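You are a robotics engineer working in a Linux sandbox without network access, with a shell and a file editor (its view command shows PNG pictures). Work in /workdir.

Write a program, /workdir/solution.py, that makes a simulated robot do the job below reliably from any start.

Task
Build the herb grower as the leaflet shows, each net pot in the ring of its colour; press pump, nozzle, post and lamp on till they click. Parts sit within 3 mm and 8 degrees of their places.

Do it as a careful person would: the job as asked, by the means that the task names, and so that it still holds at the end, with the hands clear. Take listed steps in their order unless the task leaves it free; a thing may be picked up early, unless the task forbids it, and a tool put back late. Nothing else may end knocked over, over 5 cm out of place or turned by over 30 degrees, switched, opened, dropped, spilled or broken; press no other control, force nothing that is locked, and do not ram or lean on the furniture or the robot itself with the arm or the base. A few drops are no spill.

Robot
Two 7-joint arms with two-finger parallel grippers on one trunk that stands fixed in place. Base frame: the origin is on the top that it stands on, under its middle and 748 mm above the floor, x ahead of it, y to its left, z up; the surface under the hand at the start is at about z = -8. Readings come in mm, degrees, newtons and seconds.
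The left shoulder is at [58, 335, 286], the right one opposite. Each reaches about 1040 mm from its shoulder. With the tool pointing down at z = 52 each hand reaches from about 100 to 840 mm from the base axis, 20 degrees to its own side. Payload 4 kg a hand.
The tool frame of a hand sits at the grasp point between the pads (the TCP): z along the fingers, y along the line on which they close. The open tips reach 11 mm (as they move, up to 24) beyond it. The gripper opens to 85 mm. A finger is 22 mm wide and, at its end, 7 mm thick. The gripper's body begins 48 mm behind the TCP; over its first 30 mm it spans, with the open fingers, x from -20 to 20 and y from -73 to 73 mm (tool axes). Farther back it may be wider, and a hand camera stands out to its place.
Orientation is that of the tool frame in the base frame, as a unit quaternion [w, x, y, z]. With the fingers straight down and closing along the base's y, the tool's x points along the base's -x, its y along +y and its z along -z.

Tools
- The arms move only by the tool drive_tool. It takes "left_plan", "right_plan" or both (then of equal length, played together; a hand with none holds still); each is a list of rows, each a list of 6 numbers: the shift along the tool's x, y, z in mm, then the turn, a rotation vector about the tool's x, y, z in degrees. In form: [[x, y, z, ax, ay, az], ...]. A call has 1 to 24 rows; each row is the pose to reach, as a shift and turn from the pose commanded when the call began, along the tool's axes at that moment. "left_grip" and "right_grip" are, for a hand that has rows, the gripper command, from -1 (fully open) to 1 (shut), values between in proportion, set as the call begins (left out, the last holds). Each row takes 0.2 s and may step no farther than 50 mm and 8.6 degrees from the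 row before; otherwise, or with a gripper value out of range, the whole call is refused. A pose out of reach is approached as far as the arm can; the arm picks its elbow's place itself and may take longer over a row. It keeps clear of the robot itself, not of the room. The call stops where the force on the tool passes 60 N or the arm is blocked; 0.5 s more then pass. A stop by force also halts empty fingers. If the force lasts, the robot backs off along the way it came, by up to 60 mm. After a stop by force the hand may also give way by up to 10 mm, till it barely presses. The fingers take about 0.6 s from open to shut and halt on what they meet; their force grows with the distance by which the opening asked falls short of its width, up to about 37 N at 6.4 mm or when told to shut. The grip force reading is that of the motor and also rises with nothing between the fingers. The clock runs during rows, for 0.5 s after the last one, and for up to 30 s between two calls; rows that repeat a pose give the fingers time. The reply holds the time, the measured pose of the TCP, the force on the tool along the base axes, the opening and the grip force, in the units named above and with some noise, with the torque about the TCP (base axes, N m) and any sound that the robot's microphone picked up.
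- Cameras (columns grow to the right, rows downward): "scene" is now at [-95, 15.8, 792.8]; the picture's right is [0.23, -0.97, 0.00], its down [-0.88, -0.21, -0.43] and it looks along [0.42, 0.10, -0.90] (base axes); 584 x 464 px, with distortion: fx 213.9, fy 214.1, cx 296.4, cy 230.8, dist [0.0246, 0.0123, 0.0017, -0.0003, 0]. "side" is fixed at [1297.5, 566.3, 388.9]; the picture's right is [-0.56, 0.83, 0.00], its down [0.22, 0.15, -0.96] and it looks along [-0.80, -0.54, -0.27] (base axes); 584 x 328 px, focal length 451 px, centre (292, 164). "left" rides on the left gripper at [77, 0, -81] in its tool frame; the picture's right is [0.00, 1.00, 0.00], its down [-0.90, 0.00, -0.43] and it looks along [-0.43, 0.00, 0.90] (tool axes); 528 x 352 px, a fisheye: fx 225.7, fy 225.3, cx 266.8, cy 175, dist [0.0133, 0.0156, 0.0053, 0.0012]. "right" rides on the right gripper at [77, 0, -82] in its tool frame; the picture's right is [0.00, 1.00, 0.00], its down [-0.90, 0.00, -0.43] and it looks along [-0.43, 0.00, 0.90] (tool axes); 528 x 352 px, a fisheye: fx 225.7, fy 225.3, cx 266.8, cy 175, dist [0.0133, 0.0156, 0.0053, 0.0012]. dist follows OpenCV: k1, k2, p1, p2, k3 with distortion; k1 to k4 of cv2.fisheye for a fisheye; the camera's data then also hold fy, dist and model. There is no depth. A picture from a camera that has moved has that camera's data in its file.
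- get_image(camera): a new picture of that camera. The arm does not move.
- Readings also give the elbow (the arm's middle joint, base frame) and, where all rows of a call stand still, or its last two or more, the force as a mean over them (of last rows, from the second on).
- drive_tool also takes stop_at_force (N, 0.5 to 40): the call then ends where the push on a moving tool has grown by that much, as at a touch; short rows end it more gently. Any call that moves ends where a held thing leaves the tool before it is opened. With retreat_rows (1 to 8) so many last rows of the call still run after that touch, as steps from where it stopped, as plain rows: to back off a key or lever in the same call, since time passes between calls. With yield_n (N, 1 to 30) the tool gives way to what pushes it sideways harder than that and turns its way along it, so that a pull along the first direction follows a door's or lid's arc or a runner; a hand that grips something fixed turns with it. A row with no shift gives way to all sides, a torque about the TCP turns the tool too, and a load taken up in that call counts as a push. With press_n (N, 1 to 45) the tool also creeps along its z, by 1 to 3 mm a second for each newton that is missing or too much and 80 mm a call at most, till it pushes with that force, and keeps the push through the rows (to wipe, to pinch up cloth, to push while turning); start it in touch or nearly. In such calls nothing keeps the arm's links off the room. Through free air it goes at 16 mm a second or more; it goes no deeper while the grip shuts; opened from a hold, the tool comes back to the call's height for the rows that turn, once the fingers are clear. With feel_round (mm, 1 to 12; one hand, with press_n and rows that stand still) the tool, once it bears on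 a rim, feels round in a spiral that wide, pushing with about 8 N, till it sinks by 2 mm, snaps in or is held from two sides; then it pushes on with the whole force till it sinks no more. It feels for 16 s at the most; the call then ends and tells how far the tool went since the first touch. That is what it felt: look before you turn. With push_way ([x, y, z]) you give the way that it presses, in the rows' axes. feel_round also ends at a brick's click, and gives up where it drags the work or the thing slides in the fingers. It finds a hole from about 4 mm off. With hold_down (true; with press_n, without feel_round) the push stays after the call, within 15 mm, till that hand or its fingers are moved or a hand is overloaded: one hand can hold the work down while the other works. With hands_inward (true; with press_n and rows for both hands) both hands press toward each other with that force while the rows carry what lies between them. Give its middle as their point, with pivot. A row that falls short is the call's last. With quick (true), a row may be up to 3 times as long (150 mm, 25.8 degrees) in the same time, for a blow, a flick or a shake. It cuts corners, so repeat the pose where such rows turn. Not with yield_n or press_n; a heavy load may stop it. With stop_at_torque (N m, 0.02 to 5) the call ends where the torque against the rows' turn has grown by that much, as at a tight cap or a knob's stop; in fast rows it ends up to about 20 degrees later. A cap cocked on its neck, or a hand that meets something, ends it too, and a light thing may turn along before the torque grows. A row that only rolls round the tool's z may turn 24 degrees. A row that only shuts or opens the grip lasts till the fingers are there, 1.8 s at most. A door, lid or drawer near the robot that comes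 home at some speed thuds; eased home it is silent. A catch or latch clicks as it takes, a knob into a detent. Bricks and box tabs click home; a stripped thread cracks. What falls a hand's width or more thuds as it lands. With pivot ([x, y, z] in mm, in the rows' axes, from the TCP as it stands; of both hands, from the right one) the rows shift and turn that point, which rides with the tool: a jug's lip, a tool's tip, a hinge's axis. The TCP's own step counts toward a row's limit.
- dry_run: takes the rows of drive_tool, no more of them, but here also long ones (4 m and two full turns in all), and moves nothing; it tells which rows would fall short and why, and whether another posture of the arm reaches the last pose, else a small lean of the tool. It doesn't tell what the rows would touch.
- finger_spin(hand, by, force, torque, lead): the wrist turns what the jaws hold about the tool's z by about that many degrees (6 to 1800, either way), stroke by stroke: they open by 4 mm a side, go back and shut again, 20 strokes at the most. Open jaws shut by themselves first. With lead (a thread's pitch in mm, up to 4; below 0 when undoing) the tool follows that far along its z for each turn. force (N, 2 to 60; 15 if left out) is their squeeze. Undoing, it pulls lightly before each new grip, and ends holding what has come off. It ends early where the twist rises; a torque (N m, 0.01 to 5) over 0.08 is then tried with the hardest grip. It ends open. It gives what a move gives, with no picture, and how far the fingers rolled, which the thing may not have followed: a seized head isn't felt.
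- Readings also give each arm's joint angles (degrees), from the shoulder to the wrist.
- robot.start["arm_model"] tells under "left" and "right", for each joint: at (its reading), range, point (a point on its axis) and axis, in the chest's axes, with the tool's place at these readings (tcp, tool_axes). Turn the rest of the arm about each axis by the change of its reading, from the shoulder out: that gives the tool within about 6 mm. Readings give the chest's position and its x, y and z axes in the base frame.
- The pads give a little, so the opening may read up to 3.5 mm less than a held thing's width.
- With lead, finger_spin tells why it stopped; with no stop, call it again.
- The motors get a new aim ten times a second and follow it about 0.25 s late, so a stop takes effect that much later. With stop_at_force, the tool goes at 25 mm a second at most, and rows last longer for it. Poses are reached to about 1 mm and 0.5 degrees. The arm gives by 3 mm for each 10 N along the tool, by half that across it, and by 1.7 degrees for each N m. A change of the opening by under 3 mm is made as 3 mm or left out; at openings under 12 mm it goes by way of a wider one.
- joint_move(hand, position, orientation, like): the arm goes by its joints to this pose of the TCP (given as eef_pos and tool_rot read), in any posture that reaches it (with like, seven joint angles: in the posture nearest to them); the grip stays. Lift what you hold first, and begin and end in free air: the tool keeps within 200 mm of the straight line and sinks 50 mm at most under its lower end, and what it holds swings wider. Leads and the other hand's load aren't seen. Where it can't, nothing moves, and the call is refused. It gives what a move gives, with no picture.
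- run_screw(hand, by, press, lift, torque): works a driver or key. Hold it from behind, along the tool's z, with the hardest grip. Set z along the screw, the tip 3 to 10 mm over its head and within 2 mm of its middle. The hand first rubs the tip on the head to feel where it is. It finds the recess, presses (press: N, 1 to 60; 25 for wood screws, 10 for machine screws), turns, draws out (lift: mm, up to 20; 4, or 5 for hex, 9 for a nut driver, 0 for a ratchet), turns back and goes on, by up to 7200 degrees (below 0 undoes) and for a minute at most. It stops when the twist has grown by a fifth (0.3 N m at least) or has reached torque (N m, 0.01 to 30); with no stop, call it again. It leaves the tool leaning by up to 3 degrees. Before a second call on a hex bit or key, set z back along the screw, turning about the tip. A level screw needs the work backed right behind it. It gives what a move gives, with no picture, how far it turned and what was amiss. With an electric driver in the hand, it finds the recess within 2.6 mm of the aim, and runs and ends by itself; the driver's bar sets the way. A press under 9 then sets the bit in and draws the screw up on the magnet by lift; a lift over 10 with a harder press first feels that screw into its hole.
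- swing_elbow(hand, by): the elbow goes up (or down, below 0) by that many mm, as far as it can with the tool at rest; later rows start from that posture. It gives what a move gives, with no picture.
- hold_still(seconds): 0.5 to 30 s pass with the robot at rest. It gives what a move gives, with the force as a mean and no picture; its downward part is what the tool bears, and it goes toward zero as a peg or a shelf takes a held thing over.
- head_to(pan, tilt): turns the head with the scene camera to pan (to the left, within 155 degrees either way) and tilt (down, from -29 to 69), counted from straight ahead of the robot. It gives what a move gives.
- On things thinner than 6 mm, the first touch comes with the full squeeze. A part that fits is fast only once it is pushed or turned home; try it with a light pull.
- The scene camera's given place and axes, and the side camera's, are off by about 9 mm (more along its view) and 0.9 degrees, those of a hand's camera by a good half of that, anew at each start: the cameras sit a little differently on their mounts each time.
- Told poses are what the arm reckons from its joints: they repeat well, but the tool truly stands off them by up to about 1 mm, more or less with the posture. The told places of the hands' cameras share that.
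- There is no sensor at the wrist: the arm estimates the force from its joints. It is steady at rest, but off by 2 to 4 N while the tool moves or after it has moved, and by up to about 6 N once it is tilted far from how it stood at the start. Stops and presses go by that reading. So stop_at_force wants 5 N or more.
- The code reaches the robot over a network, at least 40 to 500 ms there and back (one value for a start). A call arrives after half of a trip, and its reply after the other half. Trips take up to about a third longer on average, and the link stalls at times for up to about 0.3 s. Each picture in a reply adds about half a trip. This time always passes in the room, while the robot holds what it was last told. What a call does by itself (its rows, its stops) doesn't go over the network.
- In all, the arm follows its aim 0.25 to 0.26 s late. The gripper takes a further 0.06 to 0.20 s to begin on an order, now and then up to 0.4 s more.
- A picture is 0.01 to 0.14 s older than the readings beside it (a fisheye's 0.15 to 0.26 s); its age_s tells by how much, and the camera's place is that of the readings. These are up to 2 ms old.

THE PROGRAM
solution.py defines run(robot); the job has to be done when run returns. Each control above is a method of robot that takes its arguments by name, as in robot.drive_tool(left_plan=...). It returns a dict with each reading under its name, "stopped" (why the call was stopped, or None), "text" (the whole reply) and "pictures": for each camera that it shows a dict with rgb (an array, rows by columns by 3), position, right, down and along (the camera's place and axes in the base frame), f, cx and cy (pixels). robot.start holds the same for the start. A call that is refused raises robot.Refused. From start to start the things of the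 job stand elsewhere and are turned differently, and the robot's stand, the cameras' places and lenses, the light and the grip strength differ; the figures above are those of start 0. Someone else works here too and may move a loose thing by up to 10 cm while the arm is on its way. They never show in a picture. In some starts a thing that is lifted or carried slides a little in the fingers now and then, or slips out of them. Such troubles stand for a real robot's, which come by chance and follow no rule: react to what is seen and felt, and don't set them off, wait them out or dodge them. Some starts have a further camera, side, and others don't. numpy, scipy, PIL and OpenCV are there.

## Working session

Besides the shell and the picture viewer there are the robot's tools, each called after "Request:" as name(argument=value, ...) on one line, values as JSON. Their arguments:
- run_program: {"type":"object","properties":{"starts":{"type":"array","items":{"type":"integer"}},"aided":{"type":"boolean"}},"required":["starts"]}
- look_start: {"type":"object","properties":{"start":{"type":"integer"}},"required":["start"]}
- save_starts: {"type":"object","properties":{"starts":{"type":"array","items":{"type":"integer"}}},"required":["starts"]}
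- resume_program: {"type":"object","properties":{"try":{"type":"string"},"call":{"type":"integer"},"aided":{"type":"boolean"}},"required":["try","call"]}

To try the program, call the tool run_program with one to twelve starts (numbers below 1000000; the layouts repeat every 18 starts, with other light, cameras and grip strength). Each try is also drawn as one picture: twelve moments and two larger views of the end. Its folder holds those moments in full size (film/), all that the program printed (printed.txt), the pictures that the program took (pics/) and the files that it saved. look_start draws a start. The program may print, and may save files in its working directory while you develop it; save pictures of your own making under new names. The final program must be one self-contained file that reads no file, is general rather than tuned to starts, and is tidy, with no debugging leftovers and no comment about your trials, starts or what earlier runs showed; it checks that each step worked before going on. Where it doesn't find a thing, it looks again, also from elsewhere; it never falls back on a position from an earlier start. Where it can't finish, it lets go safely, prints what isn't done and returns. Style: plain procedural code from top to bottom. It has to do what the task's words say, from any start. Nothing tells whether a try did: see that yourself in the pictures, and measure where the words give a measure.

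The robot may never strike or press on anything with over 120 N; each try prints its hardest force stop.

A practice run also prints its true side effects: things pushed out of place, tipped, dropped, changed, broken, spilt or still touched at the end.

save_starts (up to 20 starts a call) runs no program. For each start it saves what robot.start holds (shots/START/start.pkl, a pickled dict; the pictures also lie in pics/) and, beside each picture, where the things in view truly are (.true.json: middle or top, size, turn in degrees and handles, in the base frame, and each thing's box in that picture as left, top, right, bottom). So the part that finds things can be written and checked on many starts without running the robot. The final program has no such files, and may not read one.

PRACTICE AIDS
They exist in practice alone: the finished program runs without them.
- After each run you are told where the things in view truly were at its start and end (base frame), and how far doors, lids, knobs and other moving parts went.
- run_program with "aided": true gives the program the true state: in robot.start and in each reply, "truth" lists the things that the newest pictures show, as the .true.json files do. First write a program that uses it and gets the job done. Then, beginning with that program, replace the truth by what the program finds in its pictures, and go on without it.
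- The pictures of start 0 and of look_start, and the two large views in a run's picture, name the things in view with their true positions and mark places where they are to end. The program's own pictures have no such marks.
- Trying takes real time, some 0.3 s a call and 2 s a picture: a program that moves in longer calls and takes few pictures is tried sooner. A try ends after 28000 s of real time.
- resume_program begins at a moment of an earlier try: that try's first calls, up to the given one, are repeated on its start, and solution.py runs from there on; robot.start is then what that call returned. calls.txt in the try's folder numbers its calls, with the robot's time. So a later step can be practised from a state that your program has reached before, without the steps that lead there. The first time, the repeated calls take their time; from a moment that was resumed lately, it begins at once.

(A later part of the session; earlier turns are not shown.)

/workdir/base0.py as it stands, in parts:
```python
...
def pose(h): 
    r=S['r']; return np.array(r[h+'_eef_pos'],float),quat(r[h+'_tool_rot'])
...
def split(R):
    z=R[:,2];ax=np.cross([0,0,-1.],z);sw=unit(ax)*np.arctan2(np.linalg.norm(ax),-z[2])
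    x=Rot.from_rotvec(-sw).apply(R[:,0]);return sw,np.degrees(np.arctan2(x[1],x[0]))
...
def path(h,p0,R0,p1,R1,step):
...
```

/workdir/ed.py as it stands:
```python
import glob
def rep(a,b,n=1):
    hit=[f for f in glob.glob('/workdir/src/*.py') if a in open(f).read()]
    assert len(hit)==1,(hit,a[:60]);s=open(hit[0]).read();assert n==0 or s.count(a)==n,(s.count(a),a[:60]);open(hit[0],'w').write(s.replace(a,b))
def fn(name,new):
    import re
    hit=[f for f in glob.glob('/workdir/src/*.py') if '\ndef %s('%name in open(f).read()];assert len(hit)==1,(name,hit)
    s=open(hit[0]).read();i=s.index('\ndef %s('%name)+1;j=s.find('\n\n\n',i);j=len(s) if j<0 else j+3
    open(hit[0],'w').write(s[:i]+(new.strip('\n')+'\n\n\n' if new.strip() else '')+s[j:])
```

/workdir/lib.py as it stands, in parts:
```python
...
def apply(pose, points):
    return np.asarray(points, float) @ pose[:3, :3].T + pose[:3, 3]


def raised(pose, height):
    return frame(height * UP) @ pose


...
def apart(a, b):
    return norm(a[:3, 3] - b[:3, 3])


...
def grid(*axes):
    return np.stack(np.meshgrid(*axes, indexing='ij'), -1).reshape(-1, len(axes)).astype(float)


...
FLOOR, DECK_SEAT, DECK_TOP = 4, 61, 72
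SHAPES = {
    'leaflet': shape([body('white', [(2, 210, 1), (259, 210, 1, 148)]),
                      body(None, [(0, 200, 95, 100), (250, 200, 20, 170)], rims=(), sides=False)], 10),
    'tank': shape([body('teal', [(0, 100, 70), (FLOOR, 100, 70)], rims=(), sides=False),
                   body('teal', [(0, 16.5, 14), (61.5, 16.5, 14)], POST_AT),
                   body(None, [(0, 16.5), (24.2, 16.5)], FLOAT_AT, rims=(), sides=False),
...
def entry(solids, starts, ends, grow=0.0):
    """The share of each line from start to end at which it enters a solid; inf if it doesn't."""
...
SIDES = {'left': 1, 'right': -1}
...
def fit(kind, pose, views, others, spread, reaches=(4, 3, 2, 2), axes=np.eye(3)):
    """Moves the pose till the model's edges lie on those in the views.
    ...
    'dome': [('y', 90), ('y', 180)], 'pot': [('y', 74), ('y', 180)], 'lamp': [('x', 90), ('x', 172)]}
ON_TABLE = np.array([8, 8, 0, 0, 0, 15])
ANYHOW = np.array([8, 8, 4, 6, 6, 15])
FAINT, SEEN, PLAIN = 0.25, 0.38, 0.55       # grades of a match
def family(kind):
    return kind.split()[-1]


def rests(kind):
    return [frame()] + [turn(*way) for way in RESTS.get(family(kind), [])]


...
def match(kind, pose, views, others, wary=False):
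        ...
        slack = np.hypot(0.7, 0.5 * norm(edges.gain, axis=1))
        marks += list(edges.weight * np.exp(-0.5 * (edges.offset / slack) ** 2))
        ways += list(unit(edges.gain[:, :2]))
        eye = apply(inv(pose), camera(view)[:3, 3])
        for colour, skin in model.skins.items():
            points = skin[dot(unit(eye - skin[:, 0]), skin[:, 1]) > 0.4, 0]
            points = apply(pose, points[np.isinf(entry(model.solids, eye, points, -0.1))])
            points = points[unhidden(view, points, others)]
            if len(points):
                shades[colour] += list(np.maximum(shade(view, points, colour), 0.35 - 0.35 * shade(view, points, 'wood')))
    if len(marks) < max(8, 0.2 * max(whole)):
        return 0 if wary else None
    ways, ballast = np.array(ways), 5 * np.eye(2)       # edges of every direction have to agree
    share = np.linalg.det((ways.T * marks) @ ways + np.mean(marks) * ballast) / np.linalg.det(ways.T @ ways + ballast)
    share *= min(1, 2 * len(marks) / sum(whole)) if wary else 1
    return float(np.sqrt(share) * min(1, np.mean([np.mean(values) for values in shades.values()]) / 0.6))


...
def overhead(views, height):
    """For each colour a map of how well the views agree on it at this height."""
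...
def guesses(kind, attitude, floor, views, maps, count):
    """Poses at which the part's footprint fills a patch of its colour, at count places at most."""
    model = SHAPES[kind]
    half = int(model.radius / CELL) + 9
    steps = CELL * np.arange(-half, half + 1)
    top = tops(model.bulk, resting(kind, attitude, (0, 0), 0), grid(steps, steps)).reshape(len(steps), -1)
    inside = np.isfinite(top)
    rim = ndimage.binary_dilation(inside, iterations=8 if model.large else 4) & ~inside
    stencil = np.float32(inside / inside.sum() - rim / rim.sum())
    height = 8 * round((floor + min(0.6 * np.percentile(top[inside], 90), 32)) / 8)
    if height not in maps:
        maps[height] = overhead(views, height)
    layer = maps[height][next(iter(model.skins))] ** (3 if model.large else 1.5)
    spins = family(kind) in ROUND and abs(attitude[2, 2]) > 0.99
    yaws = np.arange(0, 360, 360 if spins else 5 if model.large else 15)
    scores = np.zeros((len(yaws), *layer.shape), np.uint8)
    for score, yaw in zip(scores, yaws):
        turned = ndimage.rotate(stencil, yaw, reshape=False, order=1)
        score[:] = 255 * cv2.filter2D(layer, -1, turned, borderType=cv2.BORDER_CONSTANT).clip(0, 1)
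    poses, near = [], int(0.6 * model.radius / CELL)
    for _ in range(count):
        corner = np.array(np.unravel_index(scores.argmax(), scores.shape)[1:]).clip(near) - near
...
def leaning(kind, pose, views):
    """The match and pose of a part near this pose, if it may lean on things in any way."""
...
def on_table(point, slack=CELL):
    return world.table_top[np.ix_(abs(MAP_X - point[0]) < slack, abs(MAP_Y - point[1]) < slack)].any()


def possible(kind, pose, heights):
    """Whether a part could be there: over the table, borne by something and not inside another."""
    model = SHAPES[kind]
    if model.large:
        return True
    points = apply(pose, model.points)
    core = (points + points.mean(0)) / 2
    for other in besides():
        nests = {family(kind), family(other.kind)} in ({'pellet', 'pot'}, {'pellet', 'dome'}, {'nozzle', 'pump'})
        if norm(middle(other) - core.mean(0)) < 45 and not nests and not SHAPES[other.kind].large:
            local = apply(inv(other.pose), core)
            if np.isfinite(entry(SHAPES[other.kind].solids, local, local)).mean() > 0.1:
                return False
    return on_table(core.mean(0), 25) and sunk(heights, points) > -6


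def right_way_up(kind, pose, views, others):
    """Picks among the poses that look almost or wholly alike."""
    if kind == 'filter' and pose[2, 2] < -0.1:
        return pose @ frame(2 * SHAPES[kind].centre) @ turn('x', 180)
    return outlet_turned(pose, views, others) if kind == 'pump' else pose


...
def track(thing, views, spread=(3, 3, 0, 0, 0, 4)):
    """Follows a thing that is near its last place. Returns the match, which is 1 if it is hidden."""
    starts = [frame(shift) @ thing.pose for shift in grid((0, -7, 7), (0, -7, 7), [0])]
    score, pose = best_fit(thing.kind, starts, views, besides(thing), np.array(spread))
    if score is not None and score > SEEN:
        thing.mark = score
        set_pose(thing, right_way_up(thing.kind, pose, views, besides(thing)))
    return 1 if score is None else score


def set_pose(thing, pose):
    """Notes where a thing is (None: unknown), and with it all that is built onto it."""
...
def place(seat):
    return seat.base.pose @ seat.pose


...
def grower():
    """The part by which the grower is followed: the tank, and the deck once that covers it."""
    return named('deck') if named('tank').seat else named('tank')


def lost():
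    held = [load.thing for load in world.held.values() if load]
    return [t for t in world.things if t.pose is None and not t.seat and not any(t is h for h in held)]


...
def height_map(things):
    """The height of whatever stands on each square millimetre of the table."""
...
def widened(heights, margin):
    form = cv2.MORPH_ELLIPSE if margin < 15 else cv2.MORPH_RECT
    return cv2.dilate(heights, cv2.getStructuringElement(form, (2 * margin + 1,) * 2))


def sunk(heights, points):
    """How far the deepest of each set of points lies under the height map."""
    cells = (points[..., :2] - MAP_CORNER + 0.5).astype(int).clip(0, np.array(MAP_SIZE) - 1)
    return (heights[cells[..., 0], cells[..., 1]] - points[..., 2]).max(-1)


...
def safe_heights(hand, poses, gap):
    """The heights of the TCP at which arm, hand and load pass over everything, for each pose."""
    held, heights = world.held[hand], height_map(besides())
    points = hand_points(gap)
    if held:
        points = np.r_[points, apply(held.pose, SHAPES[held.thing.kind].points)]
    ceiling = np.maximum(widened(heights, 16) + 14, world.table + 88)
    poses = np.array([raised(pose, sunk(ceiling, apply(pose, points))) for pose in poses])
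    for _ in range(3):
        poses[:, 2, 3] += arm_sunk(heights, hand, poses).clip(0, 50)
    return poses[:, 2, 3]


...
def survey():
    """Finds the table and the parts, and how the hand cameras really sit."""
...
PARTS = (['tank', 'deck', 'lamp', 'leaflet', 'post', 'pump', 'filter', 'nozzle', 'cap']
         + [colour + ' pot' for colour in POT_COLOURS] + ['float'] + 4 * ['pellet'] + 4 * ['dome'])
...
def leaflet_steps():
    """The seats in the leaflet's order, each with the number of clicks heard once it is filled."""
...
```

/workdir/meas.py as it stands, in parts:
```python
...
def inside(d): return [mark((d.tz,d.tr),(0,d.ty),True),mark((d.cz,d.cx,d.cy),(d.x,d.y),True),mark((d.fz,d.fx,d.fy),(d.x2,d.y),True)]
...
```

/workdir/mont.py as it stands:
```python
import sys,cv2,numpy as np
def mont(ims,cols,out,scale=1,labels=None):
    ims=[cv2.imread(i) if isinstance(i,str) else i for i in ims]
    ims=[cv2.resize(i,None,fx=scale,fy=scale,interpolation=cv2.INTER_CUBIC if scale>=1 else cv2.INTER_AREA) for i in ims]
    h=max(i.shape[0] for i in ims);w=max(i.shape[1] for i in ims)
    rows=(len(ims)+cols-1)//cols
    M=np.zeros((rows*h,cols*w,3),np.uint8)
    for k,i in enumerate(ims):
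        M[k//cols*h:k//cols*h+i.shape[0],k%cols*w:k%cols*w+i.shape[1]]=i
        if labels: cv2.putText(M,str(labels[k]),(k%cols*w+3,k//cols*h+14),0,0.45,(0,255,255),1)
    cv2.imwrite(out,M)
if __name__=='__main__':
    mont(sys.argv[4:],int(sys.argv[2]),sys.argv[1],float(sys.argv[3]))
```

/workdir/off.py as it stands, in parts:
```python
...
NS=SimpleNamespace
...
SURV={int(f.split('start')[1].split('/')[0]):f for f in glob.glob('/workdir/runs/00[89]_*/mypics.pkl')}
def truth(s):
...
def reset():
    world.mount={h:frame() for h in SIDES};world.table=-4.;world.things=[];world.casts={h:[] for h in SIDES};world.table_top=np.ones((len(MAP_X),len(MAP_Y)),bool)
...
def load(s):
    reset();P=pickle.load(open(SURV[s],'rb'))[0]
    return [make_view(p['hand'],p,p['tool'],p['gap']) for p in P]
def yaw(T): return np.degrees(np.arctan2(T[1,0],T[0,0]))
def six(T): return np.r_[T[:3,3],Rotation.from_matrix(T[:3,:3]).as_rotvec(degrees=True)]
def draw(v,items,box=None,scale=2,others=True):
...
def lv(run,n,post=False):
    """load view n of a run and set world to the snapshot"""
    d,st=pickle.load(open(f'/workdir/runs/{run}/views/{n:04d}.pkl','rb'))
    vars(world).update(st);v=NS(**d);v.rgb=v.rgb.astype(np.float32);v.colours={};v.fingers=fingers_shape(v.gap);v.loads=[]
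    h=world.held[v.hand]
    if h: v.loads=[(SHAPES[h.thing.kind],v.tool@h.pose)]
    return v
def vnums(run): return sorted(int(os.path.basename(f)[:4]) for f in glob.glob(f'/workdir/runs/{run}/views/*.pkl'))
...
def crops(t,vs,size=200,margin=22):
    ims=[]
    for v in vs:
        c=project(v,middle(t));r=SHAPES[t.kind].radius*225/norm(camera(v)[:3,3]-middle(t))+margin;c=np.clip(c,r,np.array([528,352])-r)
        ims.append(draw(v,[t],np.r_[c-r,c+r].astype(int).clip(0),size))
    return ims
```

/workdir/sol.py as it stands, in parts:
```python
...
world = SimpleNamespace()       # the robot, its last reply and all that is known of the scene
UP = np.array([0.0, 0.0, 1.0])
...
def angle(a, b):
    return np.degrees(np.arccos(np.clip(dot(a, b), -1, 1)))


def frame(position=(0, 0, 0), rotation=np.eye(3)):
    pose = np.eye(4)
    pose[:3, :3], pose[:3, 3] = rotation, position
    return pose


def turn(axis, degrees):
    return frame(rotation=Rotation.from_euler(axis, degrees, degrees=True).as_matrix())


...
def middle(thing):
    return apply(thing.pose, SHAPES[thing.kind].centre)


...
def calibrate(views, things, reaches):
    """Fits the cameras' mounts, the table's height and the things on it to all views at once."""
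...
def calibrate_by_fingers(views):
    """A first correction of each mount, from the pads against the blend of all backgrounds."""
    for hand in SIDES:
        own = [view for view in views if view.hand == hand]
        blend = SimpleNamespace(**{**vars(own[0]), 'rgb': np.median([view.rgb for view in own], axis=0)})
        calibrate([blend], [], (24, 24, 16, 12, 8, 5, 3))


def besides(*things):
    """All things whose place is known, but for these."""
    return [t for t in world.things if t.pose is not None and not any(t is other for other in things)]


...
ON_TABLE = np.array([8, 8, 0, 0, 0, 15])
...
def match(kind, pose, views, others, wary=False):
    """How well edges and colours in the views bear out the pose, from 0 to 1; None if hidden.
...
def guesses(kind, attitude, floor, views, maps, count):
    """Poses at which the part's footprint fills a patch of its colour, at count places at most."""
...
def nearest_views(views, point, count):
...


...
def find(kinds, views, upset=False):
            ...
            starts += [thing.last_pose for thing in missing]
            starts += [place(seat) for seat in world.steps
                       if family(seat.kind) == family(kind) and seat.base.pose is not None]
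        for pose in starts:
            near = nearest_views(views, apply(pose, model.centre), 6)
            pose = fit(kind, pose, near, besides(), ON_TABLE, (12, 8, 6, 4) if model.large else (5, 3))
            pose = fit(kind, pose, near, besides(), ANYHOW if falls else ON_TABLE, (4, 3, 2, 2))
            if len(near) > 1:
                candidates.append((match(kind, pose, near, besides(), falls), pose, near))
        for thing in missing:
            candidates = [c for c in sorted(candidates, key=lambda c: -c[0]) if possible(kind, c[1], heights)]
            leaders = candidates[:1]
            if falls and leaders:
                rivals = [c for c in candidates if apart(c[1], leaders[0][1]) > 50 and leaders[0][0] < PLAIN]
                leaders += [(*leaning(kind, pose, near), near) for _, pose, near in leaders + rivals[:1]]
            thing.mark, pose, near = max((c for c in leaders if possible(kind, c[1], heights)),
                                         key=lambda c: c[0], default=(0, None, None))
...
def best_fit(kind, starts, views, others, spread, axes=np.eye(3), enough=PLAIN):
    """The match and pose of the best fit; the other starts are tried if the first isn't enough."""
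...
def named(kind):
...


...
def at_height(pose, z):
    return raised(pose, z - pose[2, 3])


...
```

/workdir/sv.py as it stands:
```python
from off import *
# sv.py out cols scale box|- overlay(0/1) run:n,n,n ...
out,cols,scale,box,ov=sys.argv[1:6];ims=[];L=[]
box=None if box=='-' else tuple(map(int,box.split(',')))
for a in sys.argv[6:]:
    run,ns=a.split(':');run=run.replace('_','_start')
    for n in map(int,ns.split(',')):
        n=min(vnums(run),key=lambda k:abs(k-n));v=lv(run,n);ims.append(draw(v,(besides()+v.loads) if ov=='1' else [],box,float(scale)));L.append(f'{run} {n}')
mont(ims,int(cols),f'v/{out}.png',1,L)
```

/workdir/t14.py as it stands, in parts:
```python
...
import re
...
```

```bash
cd /workdir && python - <<'E'
from ed import *
rep("match(kind, pose, near, besides(), falls)","match(kind, pose, near, besides(), falls) or 0")
E
for r in 25 28 29 31; do echo "## $r"; python tr.py 017_$r | cut -c1-260 | head -14; done; grep -h "track deck\|load.*deck" runs/017_start25/log.txt | head -5;  python lg.py 017_25 deck 14 0 -b
```

```text
## 25
37 pump: R c11.5 w42 [350 165 23 |12 8 y-56]>[400 -352 23 |-13 8 y60]; >search pump; pump 73% [389 -373 8 |-78 46 y-31] v4
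153 filter: L c1.1 w34 [558 360 33 y26]>seat; >search tank
182 deck: L c2.4 w10 [285 386 32 |0 15 y-1]>seat; retry; <sits_right deck False 0.42 0.62; >search deck
439 dome: R c1.3 w42 [417 196 21 y128]>seat; <sits_right dome False 0.54 0.65
466 cap: R c0.8 w34 [625 -31 25 y-18]>seat; retry; <sits_right dome False 0.52 0.73; <sits_right dome False 0.55 0.71; dome 76% [431 92 74 |0 5 y43] v4; dome 74% [455 -27 74 |-3 3 y122] v4; <put False
570 cap: R c0.8 w34 [501 -489 25 y-90]>seat; retry; <sits_right dome False 0.53 0.73; <sits_right dome False 0.54 0.71; dome 73% [453 -26 74 |1 5 y128] v4; dome 73% [431 92 74 |1 4 y-27] v4; <put False
690 cap: R c0.8 w34 [501 -489 25 y50]>seat; retry; <sits_right dome False 0.56 0.68; <sits_right dome False 0.50 0.71; dome 72% [430 90 74 |-2 5 y126] v4; dome 70% [453 -26 75 |1 4 y146] v4; <put False
763 dome: R c10.0 w34 hand>[501 -489 26 y50]; load 0.87 d[0,0,4] r[0,0,0]
808 cap: R c0.8 w34 [501 -489 25 y50]>seat; retry; <sits_right dome False 0.52 0.74; <sits_right dome False 0.54 0.68; dome 75% [430 91 74 |-1 5 y171] v4; dome 70% [453 -26 74 |2 5 y31] v4; <put False
928 cap: R c0.8 w34 [501 -489 25 y50]>seat; HEARD thud STOP row 10 (right hand): the held thing left the tool; <put False; >search cap; cap 83% [521 -223 -8 y6] v4
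947 cap: R c0.8 w34 [521 -223 25 y96]>seat; retry; <sits_right dome False 0.52 0.69; <sits_right dome False 0.54 0.73; dome 71% [430 90 74 |-4 4 y-63] v4; dome 74% [454 -25 74 |2 4 y35] v4; <put False
1022 dome: R c10.1 w34 hand>[501 -488 26 y-61]; load 0.87 d[0,0,5] r[0,0,0]
1055 dome: R c1.3 w42 [433 92 102 |-4 4 y36]>seat; >search dome; <sits_right pellet False 0.19 0.19; <sits_right dome False 0.45 0.60; pellet 23% None v4; dome 69% [460 -24 72 |4 -19 y91] v4; dome 52% [450 456 -1 |-7 41 y7] v4; <take False
1067 pellet: >search pellet; <sits_right green pot False 0.22; <sits_right dome False 0.29 0.40; green pot 24% None v4; pellet 22% None v4; dome 50% [438 101 74 |31 19 y28] v4; <sits_right pellet False 0.22 0.25; <sits_right dome False 0.33 0.43; green pot 0% 
## 28
36 pump: L c7.2 w42 [327 156 23 |44 -11 y-104]>[488 -258 27 |-39 22 y-120]; load 0.53 d[-7,0,10] r[0,-1,0]
52 pump: R c0.5 w42 [483 -267 32 y60]>seat; load 0.31 d[0,0,0] r[0,0,0]
119 filter: L c1.6 w34 [610 358 37 y-1]>seat; >search tank
146 deck: L c1.4 w10 [338 380 36 |0 8 y0]>seat; retry; >search deck
370 dome: L c1.3 w42 [532 194 25 y-76]>seat; load 0.76 d[0,1,1] r[0,-9,0]; load 0.73 d[1,0,0] r[1,-5,0]
408 cap: L c0.8 w34 [599 174 29 y-87]>seat; >search deck
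454 post: L c0.0 w26 [324 -111 171 y30]>seat; >press_with_tips
490 lamp: L c1.3 w25 [450 395 26 y10]>seat; END calls 513 clock 848.5 real 1145 cpu 98
## 29
38 pump: R c10.8 w42 [331 165 30 y108]>[507 -281 30 y90]; >search pump; pump 78% [507 -300 15 |-90 1 y180] v4
134 float: L c0.8 w8 [460 277 86 y-101]>seat; load 0.77 d[1,0,-4] r[0,2,0]
173 filter: L c0.8 w34 [516 588 38 y0]>seat; >search tank
204 deck: L c3.9 w10 [307 362 38 |-30 2 y86]>seat; >search deck
459 cap: L c0.8 w34 [592 149 31 y-48]>seat; >search deck
506 post: R c0.5 w26 [381 -219 173 y60]>seat; STOP row 4 (right hand): the held thing left the tool; <take False; >search post; post 62% [250 -38 12 |-90 -8 y-167] v4
524 post: R c7.4 w26 [241 110 32 |-31 5 y97]>[401 221 146 |52 30 y120]; >search post; post 46% [254 -202 20 |-93 -12 y178] v4; <take False
541 post: >drag; >search post; leaflet 61% [243 -3 -2 y97] v4; post 49% [245 -214 18 |-92 -10 y-157] v4
557 post: >search post; post 44% [244 -214 16 |-92 -9 y-156] v4
568 post: >search post; post 38% [138 -267 70 |1 -1 y5] v4
579 post: L c2.0 w20 [136 -269 245 |1 -1 y5]>seat; STOP note left hand out of reach, approached as far as the arm can: row 24 (row; STOP note left hand out of reach, approached as far as the arm can: row 1 (row 1; <take False
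581 post: L c2.0 w20 [136 -269 245 |1 -1 y-175]>seat; STOP note left hand out of reach, approached as far as the arm can: row 1 (row 1; <take False
582 post: L c2.1 w26 [136 -269 245 |1 -1 y-85]>seat; STOP note left hand out of reach, approached as far as the arm can: row 1 (row 1; <take False
583 post: L c6.0 w20 [136 -269 245 |1 -1 y5]>seat; <take False
## 31
125 filter: L c1.6 w34 [642 70 33 y-73]>seat; >search tank
154 deck: L c1.8 w10 [366 293 33 |15 3 y-77]>seat; >search deck
405 cap: L c0.8 w34 [585 1 26 y-30]>seat; >search deck
433 post: R c6.1 w26 [482 129 22 y168]>[350 168 108 |0 90 y0]; STOP row 13 (right hand): the arm was blocked (hand on something outside); STOP note hardest press of base, trunk or arm so far: 56 N; <put False
446 post: R c12.0 w26 hand>[366 156 22 y90]; >search post; STOP note hardest press of base, trunk or arm so far: 56 N; post 68% [366 270 2 |90 0 y-1] v4
509 lamp: L c0.8 w25 [529 273 23 y-12]>seat; END calls 531 clock 1063.7 real 1311 cpu 112
 <track deck 0.66 0.66 [282.2 386.1 -7.7 |-0.0 -0.0 y89.1] d[0.2 -5.0 -0.0 |0.0 -0.0 y0.2] 
 <track deck 0.60 0.60 [281.8 386.1 -7.7 |-0.0 0.0 y89.0] d[-0.1 0.4 0.0 |0.0 0.0 y-0.1] 
 <track deck 0.53 0.53 [281.4 386.3 -7.7 |-0.0 0.0 y88.9] d[0.2 0.4 0.0 |0.0 0.0 y-0.1] 
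 <track deck 0.53 0.53 [478.7 39.7 56.3 |-0.0 0.0 y100.6] d[0.1 -1.7 0.0 |0.0 0.0 y-0.0] 
 <track deck 0.56 0.56 [478.9 39.9 56.8 |-0.0 0.0 y100.7] d[0.1 -0.3 0.4 |0.0 0.0 y0.1] 
===== deck call 182 table -7.7
<plan_move deck PLAN deck left cost 2.4 seat True gaps 10/28/28 from [284.9 386.1 32.2 |0.2 15.0 y-0.9] to [480.4 39.4 93.4 |-2.7 14.7 y10.5]
 view 184 left
 view 187 left
<take True
 view 191 left
 <load left True 0.61 [450.7 32.4 154.8 |-0.3 0.2 y100.2] in tool d [-0.1 0.3 -0.8] rot [-0.2 -0.1 -0.1]
 view 194 left
 <load left True 0.63 [476.9 38.2 80.9 |0.2 -0.3 y100.6] in tool d [-0.3 0.3 0.1] rot [ 0.3 0.3 -0.2]
 #197 l n13 [481.3 40.3 106.1 |-2.8 15.4 y10.7] F [-0.5 0.5 0.5] gap 10.0/36 STOP row 9 touch
 >press left 94.28 11
 view 204 left
 <load left True 0.63 [476.1 39.1 75.3 |0.2 1.1 y100.7] in tool d [0.8 0. 4.6] rot [ 0.3 -1.5 -0.1]
 #206 l n13 [481.2 40.0 104.3 |-2.7 13.8 y10.6] F [ 0.3 -0.3 -0.9] gap 10.0/36 STOP row 11 touch
(30 lines)
```

```bash
cd /workdir && cat > t15.py <<'E'
from off import *
for run in ['017_start25','017_start28','017_start31']:
    n=sorted(int(f[-8:-4]) for f in glob.glob(f'runs/{run}/states/*.pkl'))[0]
    vs=[lv(run,k) for k in vnums(run) if k<=n]
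    vars(world).update(pickle.load(open(f'runs/{run}/states/{n:04d}.pkl','rb'))[0])
    for kind in 'deck','tank':
        t=named(kind);near=nearest_views(vs,middle(t),6)
        print(run,kind,[round(best_fit(kind,[t.pose@turn('z',a)],near,besides(t),ON_TABLE)[0],2) for a in(0,180)],six(t.pose).round())
        if run[-2:]=='25' and kind=='deck':
            p=t.pose;t.pose=None
            for g in guesses(kind,frame(),world.table,vs,{},3): print(six(g).round())
            t.pose=p
for n in 184,187,215,230:
    v=lv('017_start25',min(vnums('017_start25'),key=lambda k:abs(k-n)));t=named('deck');print([round(best_fit('deck',[t.pose@turn('z',a)],[v],besides(t),ON_TABLE)[0],2) for a in(0,180)])
E
python t15.py; python sv.py a 4 0.75 - 1 017_29:509,517,520,524,541,557 017_31:441,446; python lg.py 017_31 '#437' 16; grep -n "^44[0-4] " runs/017_start31/joints.txt
```

```text
017_start25 deck [0.52, 0.85] [277. 386.  -8.  -0.   0.  89.]
[273. 387.  -8.   0.   0.  90.]
[273. 387.  -8.  -0.  -0. -90.]
[207. 111.  -8.   0.   0. 100.]
[207. 111.  -8.   0.   0. -80.]
[99.  3. -8.  0.  0.  0.]
[ 99.   3.  -8.   0.   0. 180.]
[69. 33. -8.  0.  0. 90.]
[ 69.  33.  -8.  -0.  -0. -90.]
017_start25 tank [0.67, 0.48] [476.  38.  -8.   0.   0. 100.]
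017_start28 deck [0.81, 0.49] [336. 380.  -4.  -0.   0.  90.]
017_start28 tank [0.57, 0.4] [481.  34.  -4.   0.   0. 106.]
017_start31 deck [0.84, 0.47] [367. 294.  -7.   0.   0.  13.]
017_start31 tank [0.67, 0.47] [413. -77.  -7.   0.  -0.  76.]
[0.6, 0.33]
[0.53, 0.33]
[0.53, 0.26]
[0.56, 0.41]
 view 437 right
 <track post 0.81 0.81 [370.1 152.3 3.1 |18.3 88.1 y78.2] d[-0.2 0 1.1 |0 0 y0]
 #438 r n3 [483.3 128.9 84.8 |-0.3 0.3 y168.6] F [-0.1 1. 2.5] gap 43.9/0
 #439 r n2 [482.2 128.9 84.8 |-0.3 0.3 y168.6] F [-0.3 1.6 3. ] gap 43.9/0
 #440 r n15 [482.3 128.8 21.6 |-0.3 0.3 y168.6] F [0.7 1.1 4.9] gap 43.9/0
 view 441 right
 <track post 0.92 0.92 [370.1 152.5 3.1 |18.3 88.1 y78.2] d[0.1 0 0 |0 0 y0.0]
 #442 r n1 [482.2 128.8 21.8 |-0.1 -0.2 y168.6] F [-0.1 1.1 4.6] gap 25.9/32
 #443 r n6 [482.3 129.2 109.8 |0 0.1 y168.6] F [ 1.2 -1. 0.7] gap 25.9/32
<take True
 #444 r n3 [482.3 129.0 116.1 |0 0.1 y168.6] F [ 1.3 -1.2 0.5] gap 25.9/32
 #445 r n15 [382.3 163.1 221.7 |0 -72.4 y175.6] F [ 2.6 -3. 3.3] gap 25.9/33 STOP row 13 the arm was blocked (hand on something outside)
 STOP note hardest press of base, trunk or arm so far: 56 N
 view 446 right
 <load right True 0.82 [365.2 173.2 107.1 |4.9 17.7 y89.4] in tool d [ 0.2 0.1 -0. ] rot [ 0. -0.1 0. ]
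<put False
(150 lines)
124:440 right [39.8, 60.6, -16.8, 63.2, 17.0, 58.8, 111.2]
```

View /workdir/v/a.png

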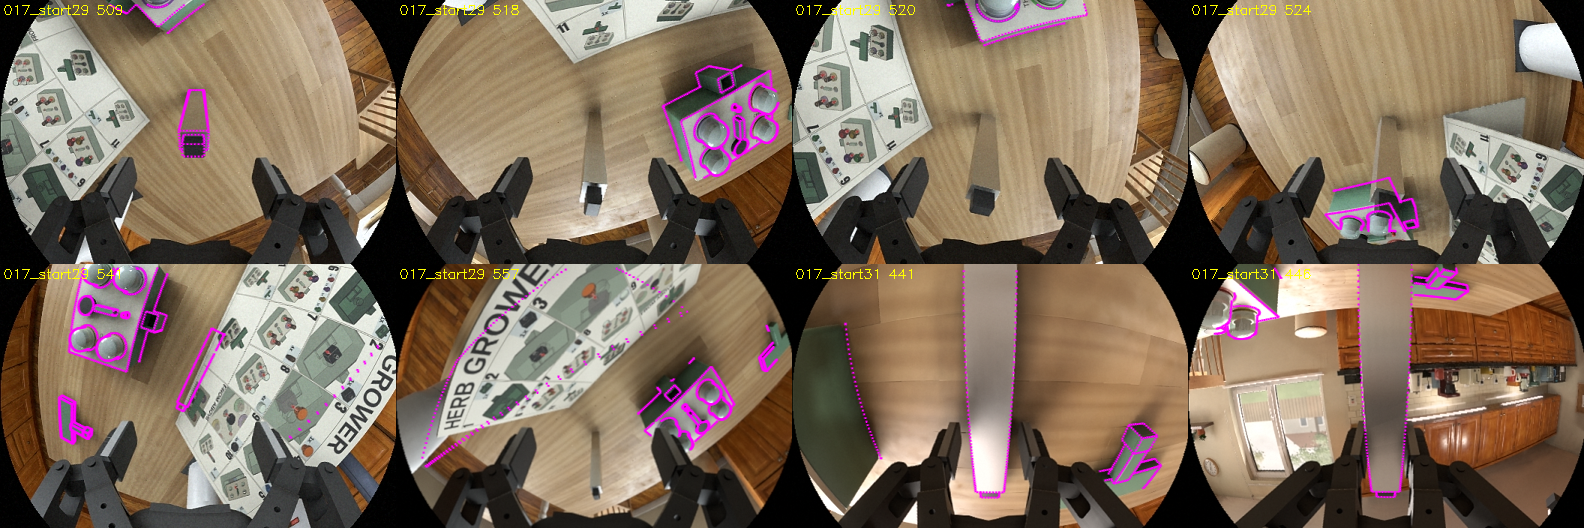

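```bash
cd /workdir && cat >> off.py <<'E'
def surv(run):
    n=sorted(int(f[-8:-4]) for f in glob.glob(f'runs/{run}/states/*.pkl')) or [99]
    vs=[lv(run,k) for k in vnums(run) if k<=n[0]]
    if n[0]!=99: vars(world).update(pickle.load(open(f'runs/{run}/states/{n[0]:04d}.pkl','rb'))[0])
    return vs
def s6(T): return None if T is None else '[%.0f %.0f %.0f t%.0f y%.0f]'%(*T[:3,3],angle(T[:3,2],UP),yaw(T))
E
cat > t15.py <<'E'
from off import *
ims=[];L=[]
for run in sorted(os.listdir('runs')):
    if run[:3] not in('014','016','017') or run[-2:] in('32','35'): continue
    vs=surv(run);t=named('leaflet');near=nearest_views(vs,middle(t),6)
    print(run,s6(t.pose),'rel tank',s6(inv(named('tank').pose)@t.pose),len(near),match('leaflet',t.pose,near,besides(t)))
    if run[:3]=='017':
        for i in 0,7: ims.append(draw(vs[i],[t],None,.75));L.append(run)
mont(ims,4,'v/a.png',1,L)
E
python t15.py
```

```text
014_start1 [316 121 -10 t0 y51] rel tank [-51 142 1 t0 y6] 2 0.4924353952222588
014_start12 [-1 -190 -7 t0 y-97] rel tank [80 472 -0 t0 y157] 3 0.815893225939031
014_start2 [378 -163 -4 t0 y97] rel tank [-13 177 -0 t0 y0] 5 0.5305725976927792
014_start3 [285 12 -4 t0 y79] rel tank [-38 183 -0 t0 y-5] 2 0.7304061390622051
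014_start5 [317 -149 -4 t0 y110] rel tank [9 212 0 t0 y15] 3 0.46358951595720166
014_start8 [294 -9 -3 t0 y101] rel tank [13 219 -1 t0 y-3] 1 0.9121491748601248
016_start10 [287 -27 -9 t0 y96] rel tank [-4 203 -0 t0 y-11] 2 0.7806002885062777
016_start12 [1 -190 -7 t0 y-97] rel tank [79 470 -0 t0 y157] 3 0.8284547307499095
016_start4 [304 -11 -0 t0 y91] rel tank [-6 189 0 t0 y4] 1 0.8905522528301794
016_start7 [288 15 -4 t0 y99] rel tank [11 189 0 t0 y-1] 1 0.8638224813189642
016_start8 [294 -9 -2 t0 y101] rel tank [12 219 -1 t0 y-3] 1 0.867614273617863
016_start9 [290 7 -7 t0 y92] rel tank [-36 218 0 t0 y-10] 1 0.9484911355794325
017_start25 [113 -61 -7 t0 y-176] rel tank [-32 376 1 t0 y84] 3 0.25094463147816
017_start28 [-0 -196 -3 t0 y-94] rel tank [-85 527 0 t0 y159] 3 0.7625016798345199
017_start29 [1 -159 -1 t0 y-101] rel tank [-107 465 1 t0 y160] 2 0.4825913712513303
017_start31 [1 -209 -6 t0 y-93] rel tank [-231 367 0 t0 y-169] 3 0.546376958778233
```

View /workdir/v/a.png

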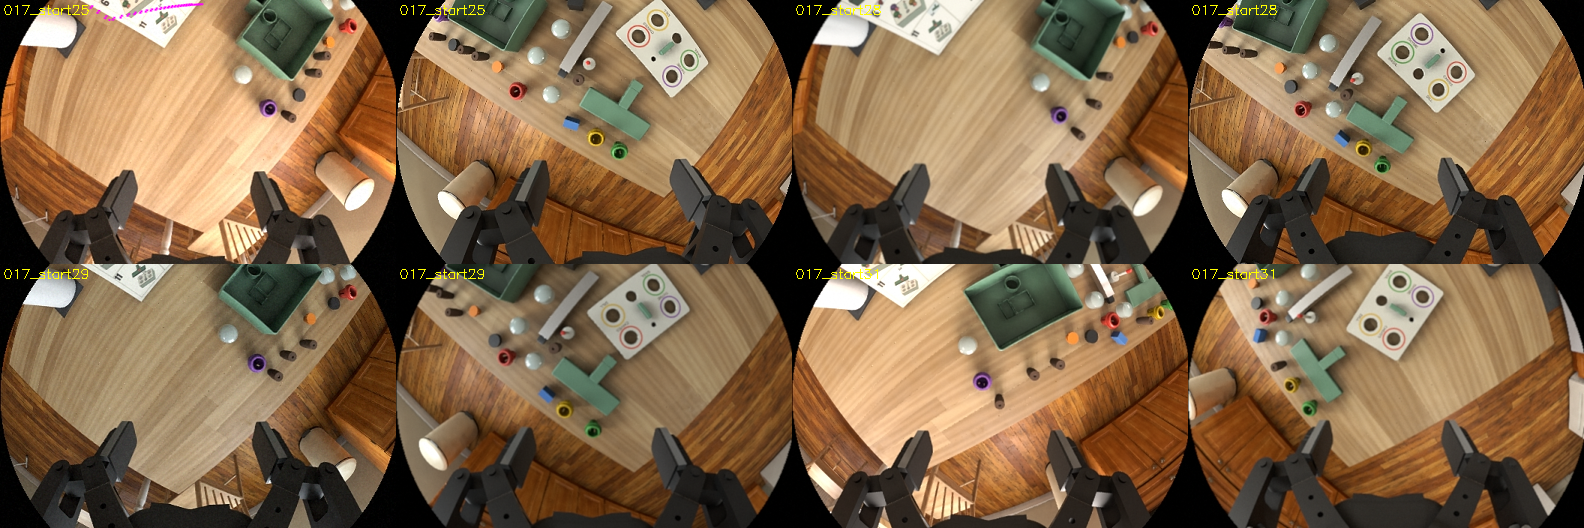

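```bash
cd /workdir && python - <<'E'
from ed import *
fn('find','''
def candidates_for(kind, count, views, maps, falls, hints):
    """Fitted poses at which a part may be, each with its match and the views that show it."""
    model, starts, candidates = SHAPES[kind], list(hints), []
    for number, attitude in enumerate(rests(kind)):
        usual = number == 0 or (kind in ('pump', 'post') and number < 3)
        for floor in ([0, DECK_SEAT] if kind == 'deck' else [0, 8, DECK_TOP]) if falls else [0] if usual else []:
            starts += guesses(kind, attitude, world.table + floor, views, maps, count)
    for start in starts:
        near = views if kind == 'leaflet' else nearest_views(views, apply(start, model.centre), 6)
        for reaches in [(5, 3), (12, 8, 6, 4)][:1 + model.large] if len(near) > 1 else []:
            pose = fit(kind, start, near, besides(), ON_TABLE, reaches)
            pose = fit(kind, pose, near, besides(), ANYHOW if falls else ON_TABLE, (4, 3, 2, 2))
            candidates.append((match(kind, pose, near, besides(), True), pose, near))
    return sorted(candidates, key=lambda candidate: -candidate[0])


def find(kinds, views, upset=False):
    """Looks in the views for those things of these kinds whose place is not known.

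    With upset they may lie in any way, also in the tank, on other parts or in a seat.
    """
    maps = {}
    for kind in dict.fromkeys(kinds):
        missing, hints = [thing for thing in lost() if thing.kind == kind], []
        if not missing:
            continue
        heights, falls = widened(height_map(besides()), 3), upset and kind not in ('tank', 'leaflet')
        for pose in [thing.last_pose for thing in missing if upset]:
            hints += [pose, raised(pose, sunk(heights, apply(pose, SHAPES[kind].points)))]
        hints += [place(seat) for seat in world.steps
                  if upset and family(seat.kind) == family(kind) and seat.base.pose is not None]
        candidates = candidates_for(kind, len(missing) + 2, views, maps, falls, hints)
        for thing in missing:
            candidates = [c for c in candidates if possible(kind, c[1], heights)]
            leaders = candidates[:1]
            if falls and leaders:
                rivals = [c for c in candidates if apart(c[1], leaders[0][1]) > 50 and leaders[0][0] < PLAIN]
                leaders += [(*leaning(kind, pose, near), near) for _, pose, near in leaders + rivals[:1]]
            for _, pose, near in leaders[:] if kind in ('tank', 'deck') else []:    # much alike from both sides
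                starts = round_about(pose) + round_about(pose @ turn('z', 180))
                leaders.append((*best_fit(kind, starts, near, besides(), ON_TABLE, enough=1), near))
            thing.mark, pose, near = max((c for c in leaders if c[0] and possible(kind, c[1], heights)),
                                         key=lambda c: c[0], default=(0, None, None))
            if thing.mark > (SEEN if falls else FAINT):
                set_pose(thing, right_way_up(kind, pose, near, besides()))


def round_about(pose):
    return [frame(shift) @ pose for shift in grid((0, -7, 7), (0, -7, 7), [0])]
''')
rep("""    starts = [frame(shift) @ thing.pose for shift in grid((0, -7, 7), (0, -7, 7), [0])]
    score, pose = best_fit(thing.kind, starts,""","""    score, pose = best_fit(thing.kind, round_about(thing.pose),""")
fn('possible','''
def possible(kind, pose, heights):
    """Whether a thing could be there: over the table, borne by something and not inside another."""
    points = apply(pose, SHAPES[kind].points)
    core = (points + points.mean(0)) / 2
    if kind in ('leaflet', 'tank', 'deck'):
        return points[:, 0].mean() > 100
    for other in besides():
        pair = {family(kind), family(other.kind)}
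        if 'deck' not in pair and 'tank' not in pair and pair not in NESTING:
            local = apply(inv(other.pose), core)
            if np.isfinite(entry(SHAPES[other.kind].solids, local, local)).mean() > 0.1:
                return False
    return on_table(core.mean(0), 25) and sunk(heights, points) > -6
''')
rep("ON_TABLE = ","NESTING = ({'pellet', 'pot'}, {'pellet', 'dome'}, {'nozzle', 'pump'})\nON_TABLE = ")
rep("""    height = 8 * round((floor + min(0.6 * np.percentile(top[inside], 90), 32)) / 8)
    if height not in maps:
        maps[height] = overhead(views, height)
    layer = maps[height][next(iter(model.skins))] ** (3 if model.large else 1.5)
""","""    colour, height = next(iter(model.skins)), min(0.6 * np.percentile(top[inside], 90), 32)
    if kind == 'post' and attitude[2, 2] > 0.9:     # its sides mirror the table, so it is told by its tenon
        colour, height = 'dark', 186
    height = 8 * round((floor + height) / 8)
    if height not in maps:
        maps[height] = overhead(views, height)
    layer = maps[height][colour] ** (3 if inside.sum() > 300 else 1.5)
""")
rep("""            if len(points):
                shades""","""            if len(points) and (colour != 'metal' or abs(pose[2, 2]) < 0.7):
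                shades""")
rep("""    ceiling = np.maximum(widened(heights, 16) + 14, world.table + 88)
""","""    unseen = 240 if any(thing.kind == 'post' or thing is grower() for thing in lost()) else 88
    ceiling = np.maximum(widened(heights, 16) + 14, world.table + unseen)
""")
E
cat > t17.py <<'E'
from off import *
import lib
# whole survey offline: t17.py part-of-2
jobs=[('old',s) for s in sorted(SURV)]+[(r,int(r.split('start')[1])) for r in sorted(os.listdir('runs')) if r[:3]>='014' and r[:3]!='015' and os.path.isdir(f'runs/{r}/views')]
jobs=jobs[int(sys.argv[1])::2] if sys.argv[1].isdigit() else [j for j in jobs if j[0].startswith(sys.argv[1][1:])]
lib.move=lambda *a,**k:1;lib.tool_pose=lambda h:frame()
for run,s in jobs:
    if run=='old': vs=load(s)
    else:
        vs=surv(run)[:15];c=world.casts;reset();world.casts=c
    vars(world).update(table=-5.,held={h:None for h in SIDES},things=[NS(kind=k,pose=None,seat=None,mark=0,missed=False,last_pose=frame()) for k in PARTS]);world.steps=leaflet_steps()
    lib.survey_views=lambda:vs;t0=time.time();survey()
    tr=truth(s) if os.path.isdir(f'shots/{s}') else truth(s%18);bad=[]
    for x in tr:
        c=[t for t in besides() if t.kind==x.kind];t=min(c,key=lambda t:norm((t.pose-x.pose)[:2,3]),default=None)
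        if t is None or norm((t.pose-x.pose)[:2,3])>3 or x.kind in('tank','deck') and angle(t.pose[:3,0],x.pose[:3,0])>3: bad.append((x.kind,s6(t and t.pose),s6(x.pose)))
    l=named('leaflet')
    print(run,s,'leaflet %.2f'%l.mark,s6(None if l.pose is None else inv(named('tank').pose)@l.pose),'pump',s6(named('pump').pose),'low',[(t.kind,round(t.mark,2)) for t in world.things if t.mark<.47 and t is not l],bad or '',flush=True)
E
(python t17.py 0 > v/o1.txt 2>&1 &  python t17.py 1 > v/o2.txt 2>&1; wait); sort -k2n v/o1.txt v/o2.txt
```

```text
Still running in the background as job /tmp/bash_jobs.1000/0cadca6a8213 (pid 5720).
```

```bash
cat /tmp/bash_jobs.1000/0cadca6a8213/std* | sed 's/_start[0-9]*//; s/ t0 / /g'
```

```text
014 1 leaflet 0.50 [-47 142 1 y4] pump [531 340 6 t90 y-117] low [] 
old 1 leaflet 0.49 [-47 141 1 y4] pump [532 340 6 t90 y-117] low [] 
014 2 leaflet 0.48 [-12 176 -0 y0] pump [414 19 -4 y174] low [] 
old 2 leaflet 0.47 [-13 176 1 y0] pump [414 19 -5 y174] low [] 
014 3 leaflet 0.42 [-37 184 0 y-5] pump [425 181 -3 y16] low [] 
old 3 leaflet 0.47 [-36 183 -0 y-5] pump [425 181 -3 y16] low [] 
016 4 leaflet 0.46 [-5 189 0 y4] pump [426 135 -0 y-180] low [] 
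old 4 leaflet 0.47 [-5 189 0 y4] pump [426 135 -0 y-180] low [] 
014 5 leaflet 0.36 [8 211 0 y15] pump [399 -15 -5 y-169] low [] 
old 5 leaflet 0.40 [8 210 1 y15] pump [399 -15 -5 y11] low [] 
old 6 leaflet 0.45 [8 175 0 y-7] pump [435 122 -2 y175] low [] 
016 7 leaflet 0.43 [11 190 0 y-1] pump [335 186 12 t90 y-146] low [] 
old 7 leaflet 0.49 [11 189 -0 y-1] pump [335 186 12 t90 y34] low [] 
014 8 leaflet 0.48 [14 219 -0 y-2] pump [405 348 14 t90 y-86] low [] 
016 8 leaflet 0.49 [15 219 -1 y-2] pump [406 348 15 t90 y-86] low [] 
old 8 leaflet 0.45 [14 218 -1 y-2] pump [405 348 15 t90 y-86] low [] 
016 9 leaflet 0.51 [-35 218 0 y-10] pump [382 218 -7 y17] low [] 
016 10 leaflet 0.44 [-3 204 -0 y-11] pump [333 185 8 t90 y-14] low [] 
old 10 leaflet 0.46 [-3 203 -0 y-11] pump [333 185 8 t90 y-14] low [] 
old 11 leaflet 0.44 [7 187 -0 y-4] pump [338 146 17 t90 y-163] low [] 
014 12 leaflet 0.38 [-6 133 -0 y-5] pump [350 -5 9 t90 y-94] low [] 
016 12 leaflet 0.37 [-6 133 -0 y-5] pump [350 -5 9 t90 y86] low [] 
old 12 leaflet 0.38 [-6 133 0 y-5] pump [350 -5 9 t90 y-94] low [] 
old 13 leaflet 0.44 [-29 162 -1 y5] pump [360 109 17 t90 y19] low [] 
old 14 leaflet 0.45 [6 178 1 y1] pump [494 261 4 t90 y115] low [] 
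old 15 leaflet 0.53 [-2 208 0 y-3] pump [445 96 16 t90 y-40] low [] 
old 16 leaflet 0.46 [-33 179 -1 y16] pump [399 141 0 y173] low [] 
old 17 leaflet 0.41 [-9 209 -0 y-0] pump [398 229 14 t90 y69] low [] 
017 25 leaflet 0.45 [11 189 0 y-1] pump [336 185 8 t90 y34] low [('lamp', 0.33), ('dome', 0.47)] 
017 28 leaflet 0.43 [-3 203 0 y-11] pump [335 185 12 t90 y-15] low [] 
017 29 leaflet 0.46 [5 188 1 y-4] pump [337 146 14 t90 y-162] low [] 
017 31 leaflet 0.44 [-30 162 0 y5] pump [360 110 9 t90 y19] low [] 
017 32 leaflet 0.48 [6 178 -0 y1] pump [495 261 7 t90 y115] low [] 
017 35 leaflet 0.45 [-10 209 -1 y-0] pump [396 227 11 t90 y69] low [] 
```

```bash
cd /workdir && cat > t15.py <<'E'
from off import *
vs=surv('016_start7');print(s6(named('lamp').pose));P=named('lamp').pose
vs=surv('017_start25');t=named('lamp');print(s6(t.pose),t.mark);near=nearest_views(vs,middle(t),6)
ims=crops(t,near[:4]);t.pose=None
for g in guesses('lamp',frame(),world.table,vs,{},3): print('g',s6(g))
for c in candidates_for('lamp',3,vs,{},False,[])[:4]: print(c[0],s6(c[1]))
print(best_fit('lamp',[at_height(P,world.table)],near,besides(),ON_TABLE)[0])
m=overhead(vs,0)['teal'];ims.append(cv2.cvtColor(np.uint8(m[100:200,300:400]*255).repeat(2,0).repeat(2,1),cv2.COLOR_GRAY2BGR))
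mont(ims,8,'v/b.png',1)
E
python t15.py; python t14.py 017_29:524:post
```

```text
[391 403 -4 t0 y104]
[393 402 -8 t0 y104] 0.44010619190475075
g [391 401 -8 t0 y105]
g [551 439 -8 t0 y-75]
g [417 159 -8 t0 y30]
g [464 27 -8 t0 y-170]
g [490 167 -8 t0 y-15]
0.7505785056966572 [393 402 -8 t0 y104]
0.7503874203927156 [393 402 -8 t0 y104]
0.4839772336977671 [552 440 -8 t0 y-76]
0.48389132333340845 [552 440 -8 t0 y-76]
0.750077707150491
017_29:524:post 4 old 0.55 new 0.68 tilt 0 [ 135. -277.   84.] 14s
```

View /workdir/v/b.png

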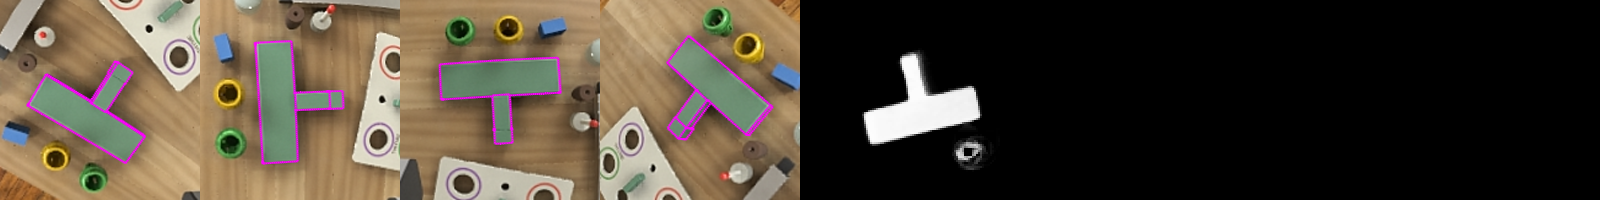

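```bash
cd /workdir && cat > t15.py <<'E'
from off import *
for run in '017_start25','017_start28','017_start29':
    vs=surv(run)[:15];c=world.casts;reset();world.casts=c
    vars(world).update(table=-5.,held={h:None for h in SIDES},things=[NS(kind=k,pose=None,seat=None,mark=0,missed=False,last_pose=frame()) for k in PARTS]);world.steps=leaflet_steps()
    calibrate_by_fingers(vs);print([six(m).round(1) for m in world.mount.values()])
    for i in range(4):
        for t in world.things: t.pose=None
        find(['tank','deck','lamp'],vs);calibrate(vs,besides(),(6,4,3,2))
        print([(round(t.mark,2),round(yaw(t.pose))) for t in besides()],round(world.table,1),*[six(m).round(1) for m in world.mount.values()])
E
python t15.py
```

```text
[array([-5.4, -1.7, -6.9,  0. , -0.1,  0.2]), array([ 3.7, -5.6, -0.5,  0.2,  0.1, -0.2])]
[(0.47, 100), (0.42, -91), (0.33, 103)] -7.0 [-9.8  8.1  0.4  1.2  0.2  0.4] [ 4.5 -7.  -0.1 -0.  -0.1 -0.1]
[(0.6, 100), (0.55, -91), (0.33, 104)] -7.2 [-11.5   8.4   6.1   0.8   0.2   0. ] [ 4.3 -6.4 -0.2  0.  -0.1 -0.3]
[(0.68, 100), (0.67, -91), (0.66, 104)] -7.3 [-9.7  2.2  8.8 -0.2 -0.1  0. ] [ 4.3 -6.2 -0.3  0.  -0.2 -0.4]
[(0.66, 100), (0.86, -91), (0.76, 104)] -7.4 [-9.7  2.   8.9 -0.2 -0.1  0. ] [ 4.2 -6.2 -0.2  0.  -0.1 -0.4]
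[array([ 3.1,  1.2, -6.3, -0.1,  0.2,  0.1]), array([ 2.2, -0. ,  1.5,  0. ,  0.1,  0. ])]
[(0.37, 106), (0.66, 90), (0.55, 100)] -3.0 [ 4.6  1.  -5.1  0.   0.1  0.6] [ 3.4 -1.   2.9 -0.1 -0.3  0.3]
[(0.57, 106), (0.82, 90), (0.65, 100)] -3.3 [ 4.7  1.  -4.7  0.   0.1  0.7] [ 3.4 -1.1  3.2 -0.1 -0.3  0.3]
[(0.57, 106), (0.82, 90), (0.64, 100)] -3.3 [ 4.7  1.  -4.6  0.   0.1  0.7] [ 3.4 -1.2  3.3 -0.1 -0.3  0.3]
[(0.57, 106), (0.82, 90), (0.64, 100)] -3.3 [ 4.7  0.9 -4.6  0.   0.1  0.7] [ 3.4 -1.2  3.3 -0.1 -0.3  0.3]
[array([ 1.8, -0.6,  2.8, -0. ,  0. , -0.2]), array([ 3.3,  3.3,  0.6, -0.1,  0.2, -0. ])]
[(0.44, 99), (0.69, -4), (0.53, 95)] -1.1 [ 2.1 -0.4  2.9  0.2  0.1 -0.2] [ 2.9  3.5  0.8  0.2  0.3 -0.2]
[(0.64, 99), (0.84, -4), (0.65, 95)] -1.1 [ 2.1 -0.5  3.   0.2  0.1 -0.2] [ 2.9  3.5  0.9  0.2  0.3 -0.2]
[(0.64, 99), (0.84, -4), (0.65, 95)] -1.1 [ 2.1 -0.5  3.   0.2  0.1 -0.2] [ 2.9  3.5  0.9  0.2  0.3 -0.2]
[(0.64, 99), (0.84, -4), (0.65, 95)] -1.1 [ 2.1 -0.5  3.   0.2  0.1 -0.2] [ 2.9  3.5  0.9  0.2  0.3 -0.2]
```

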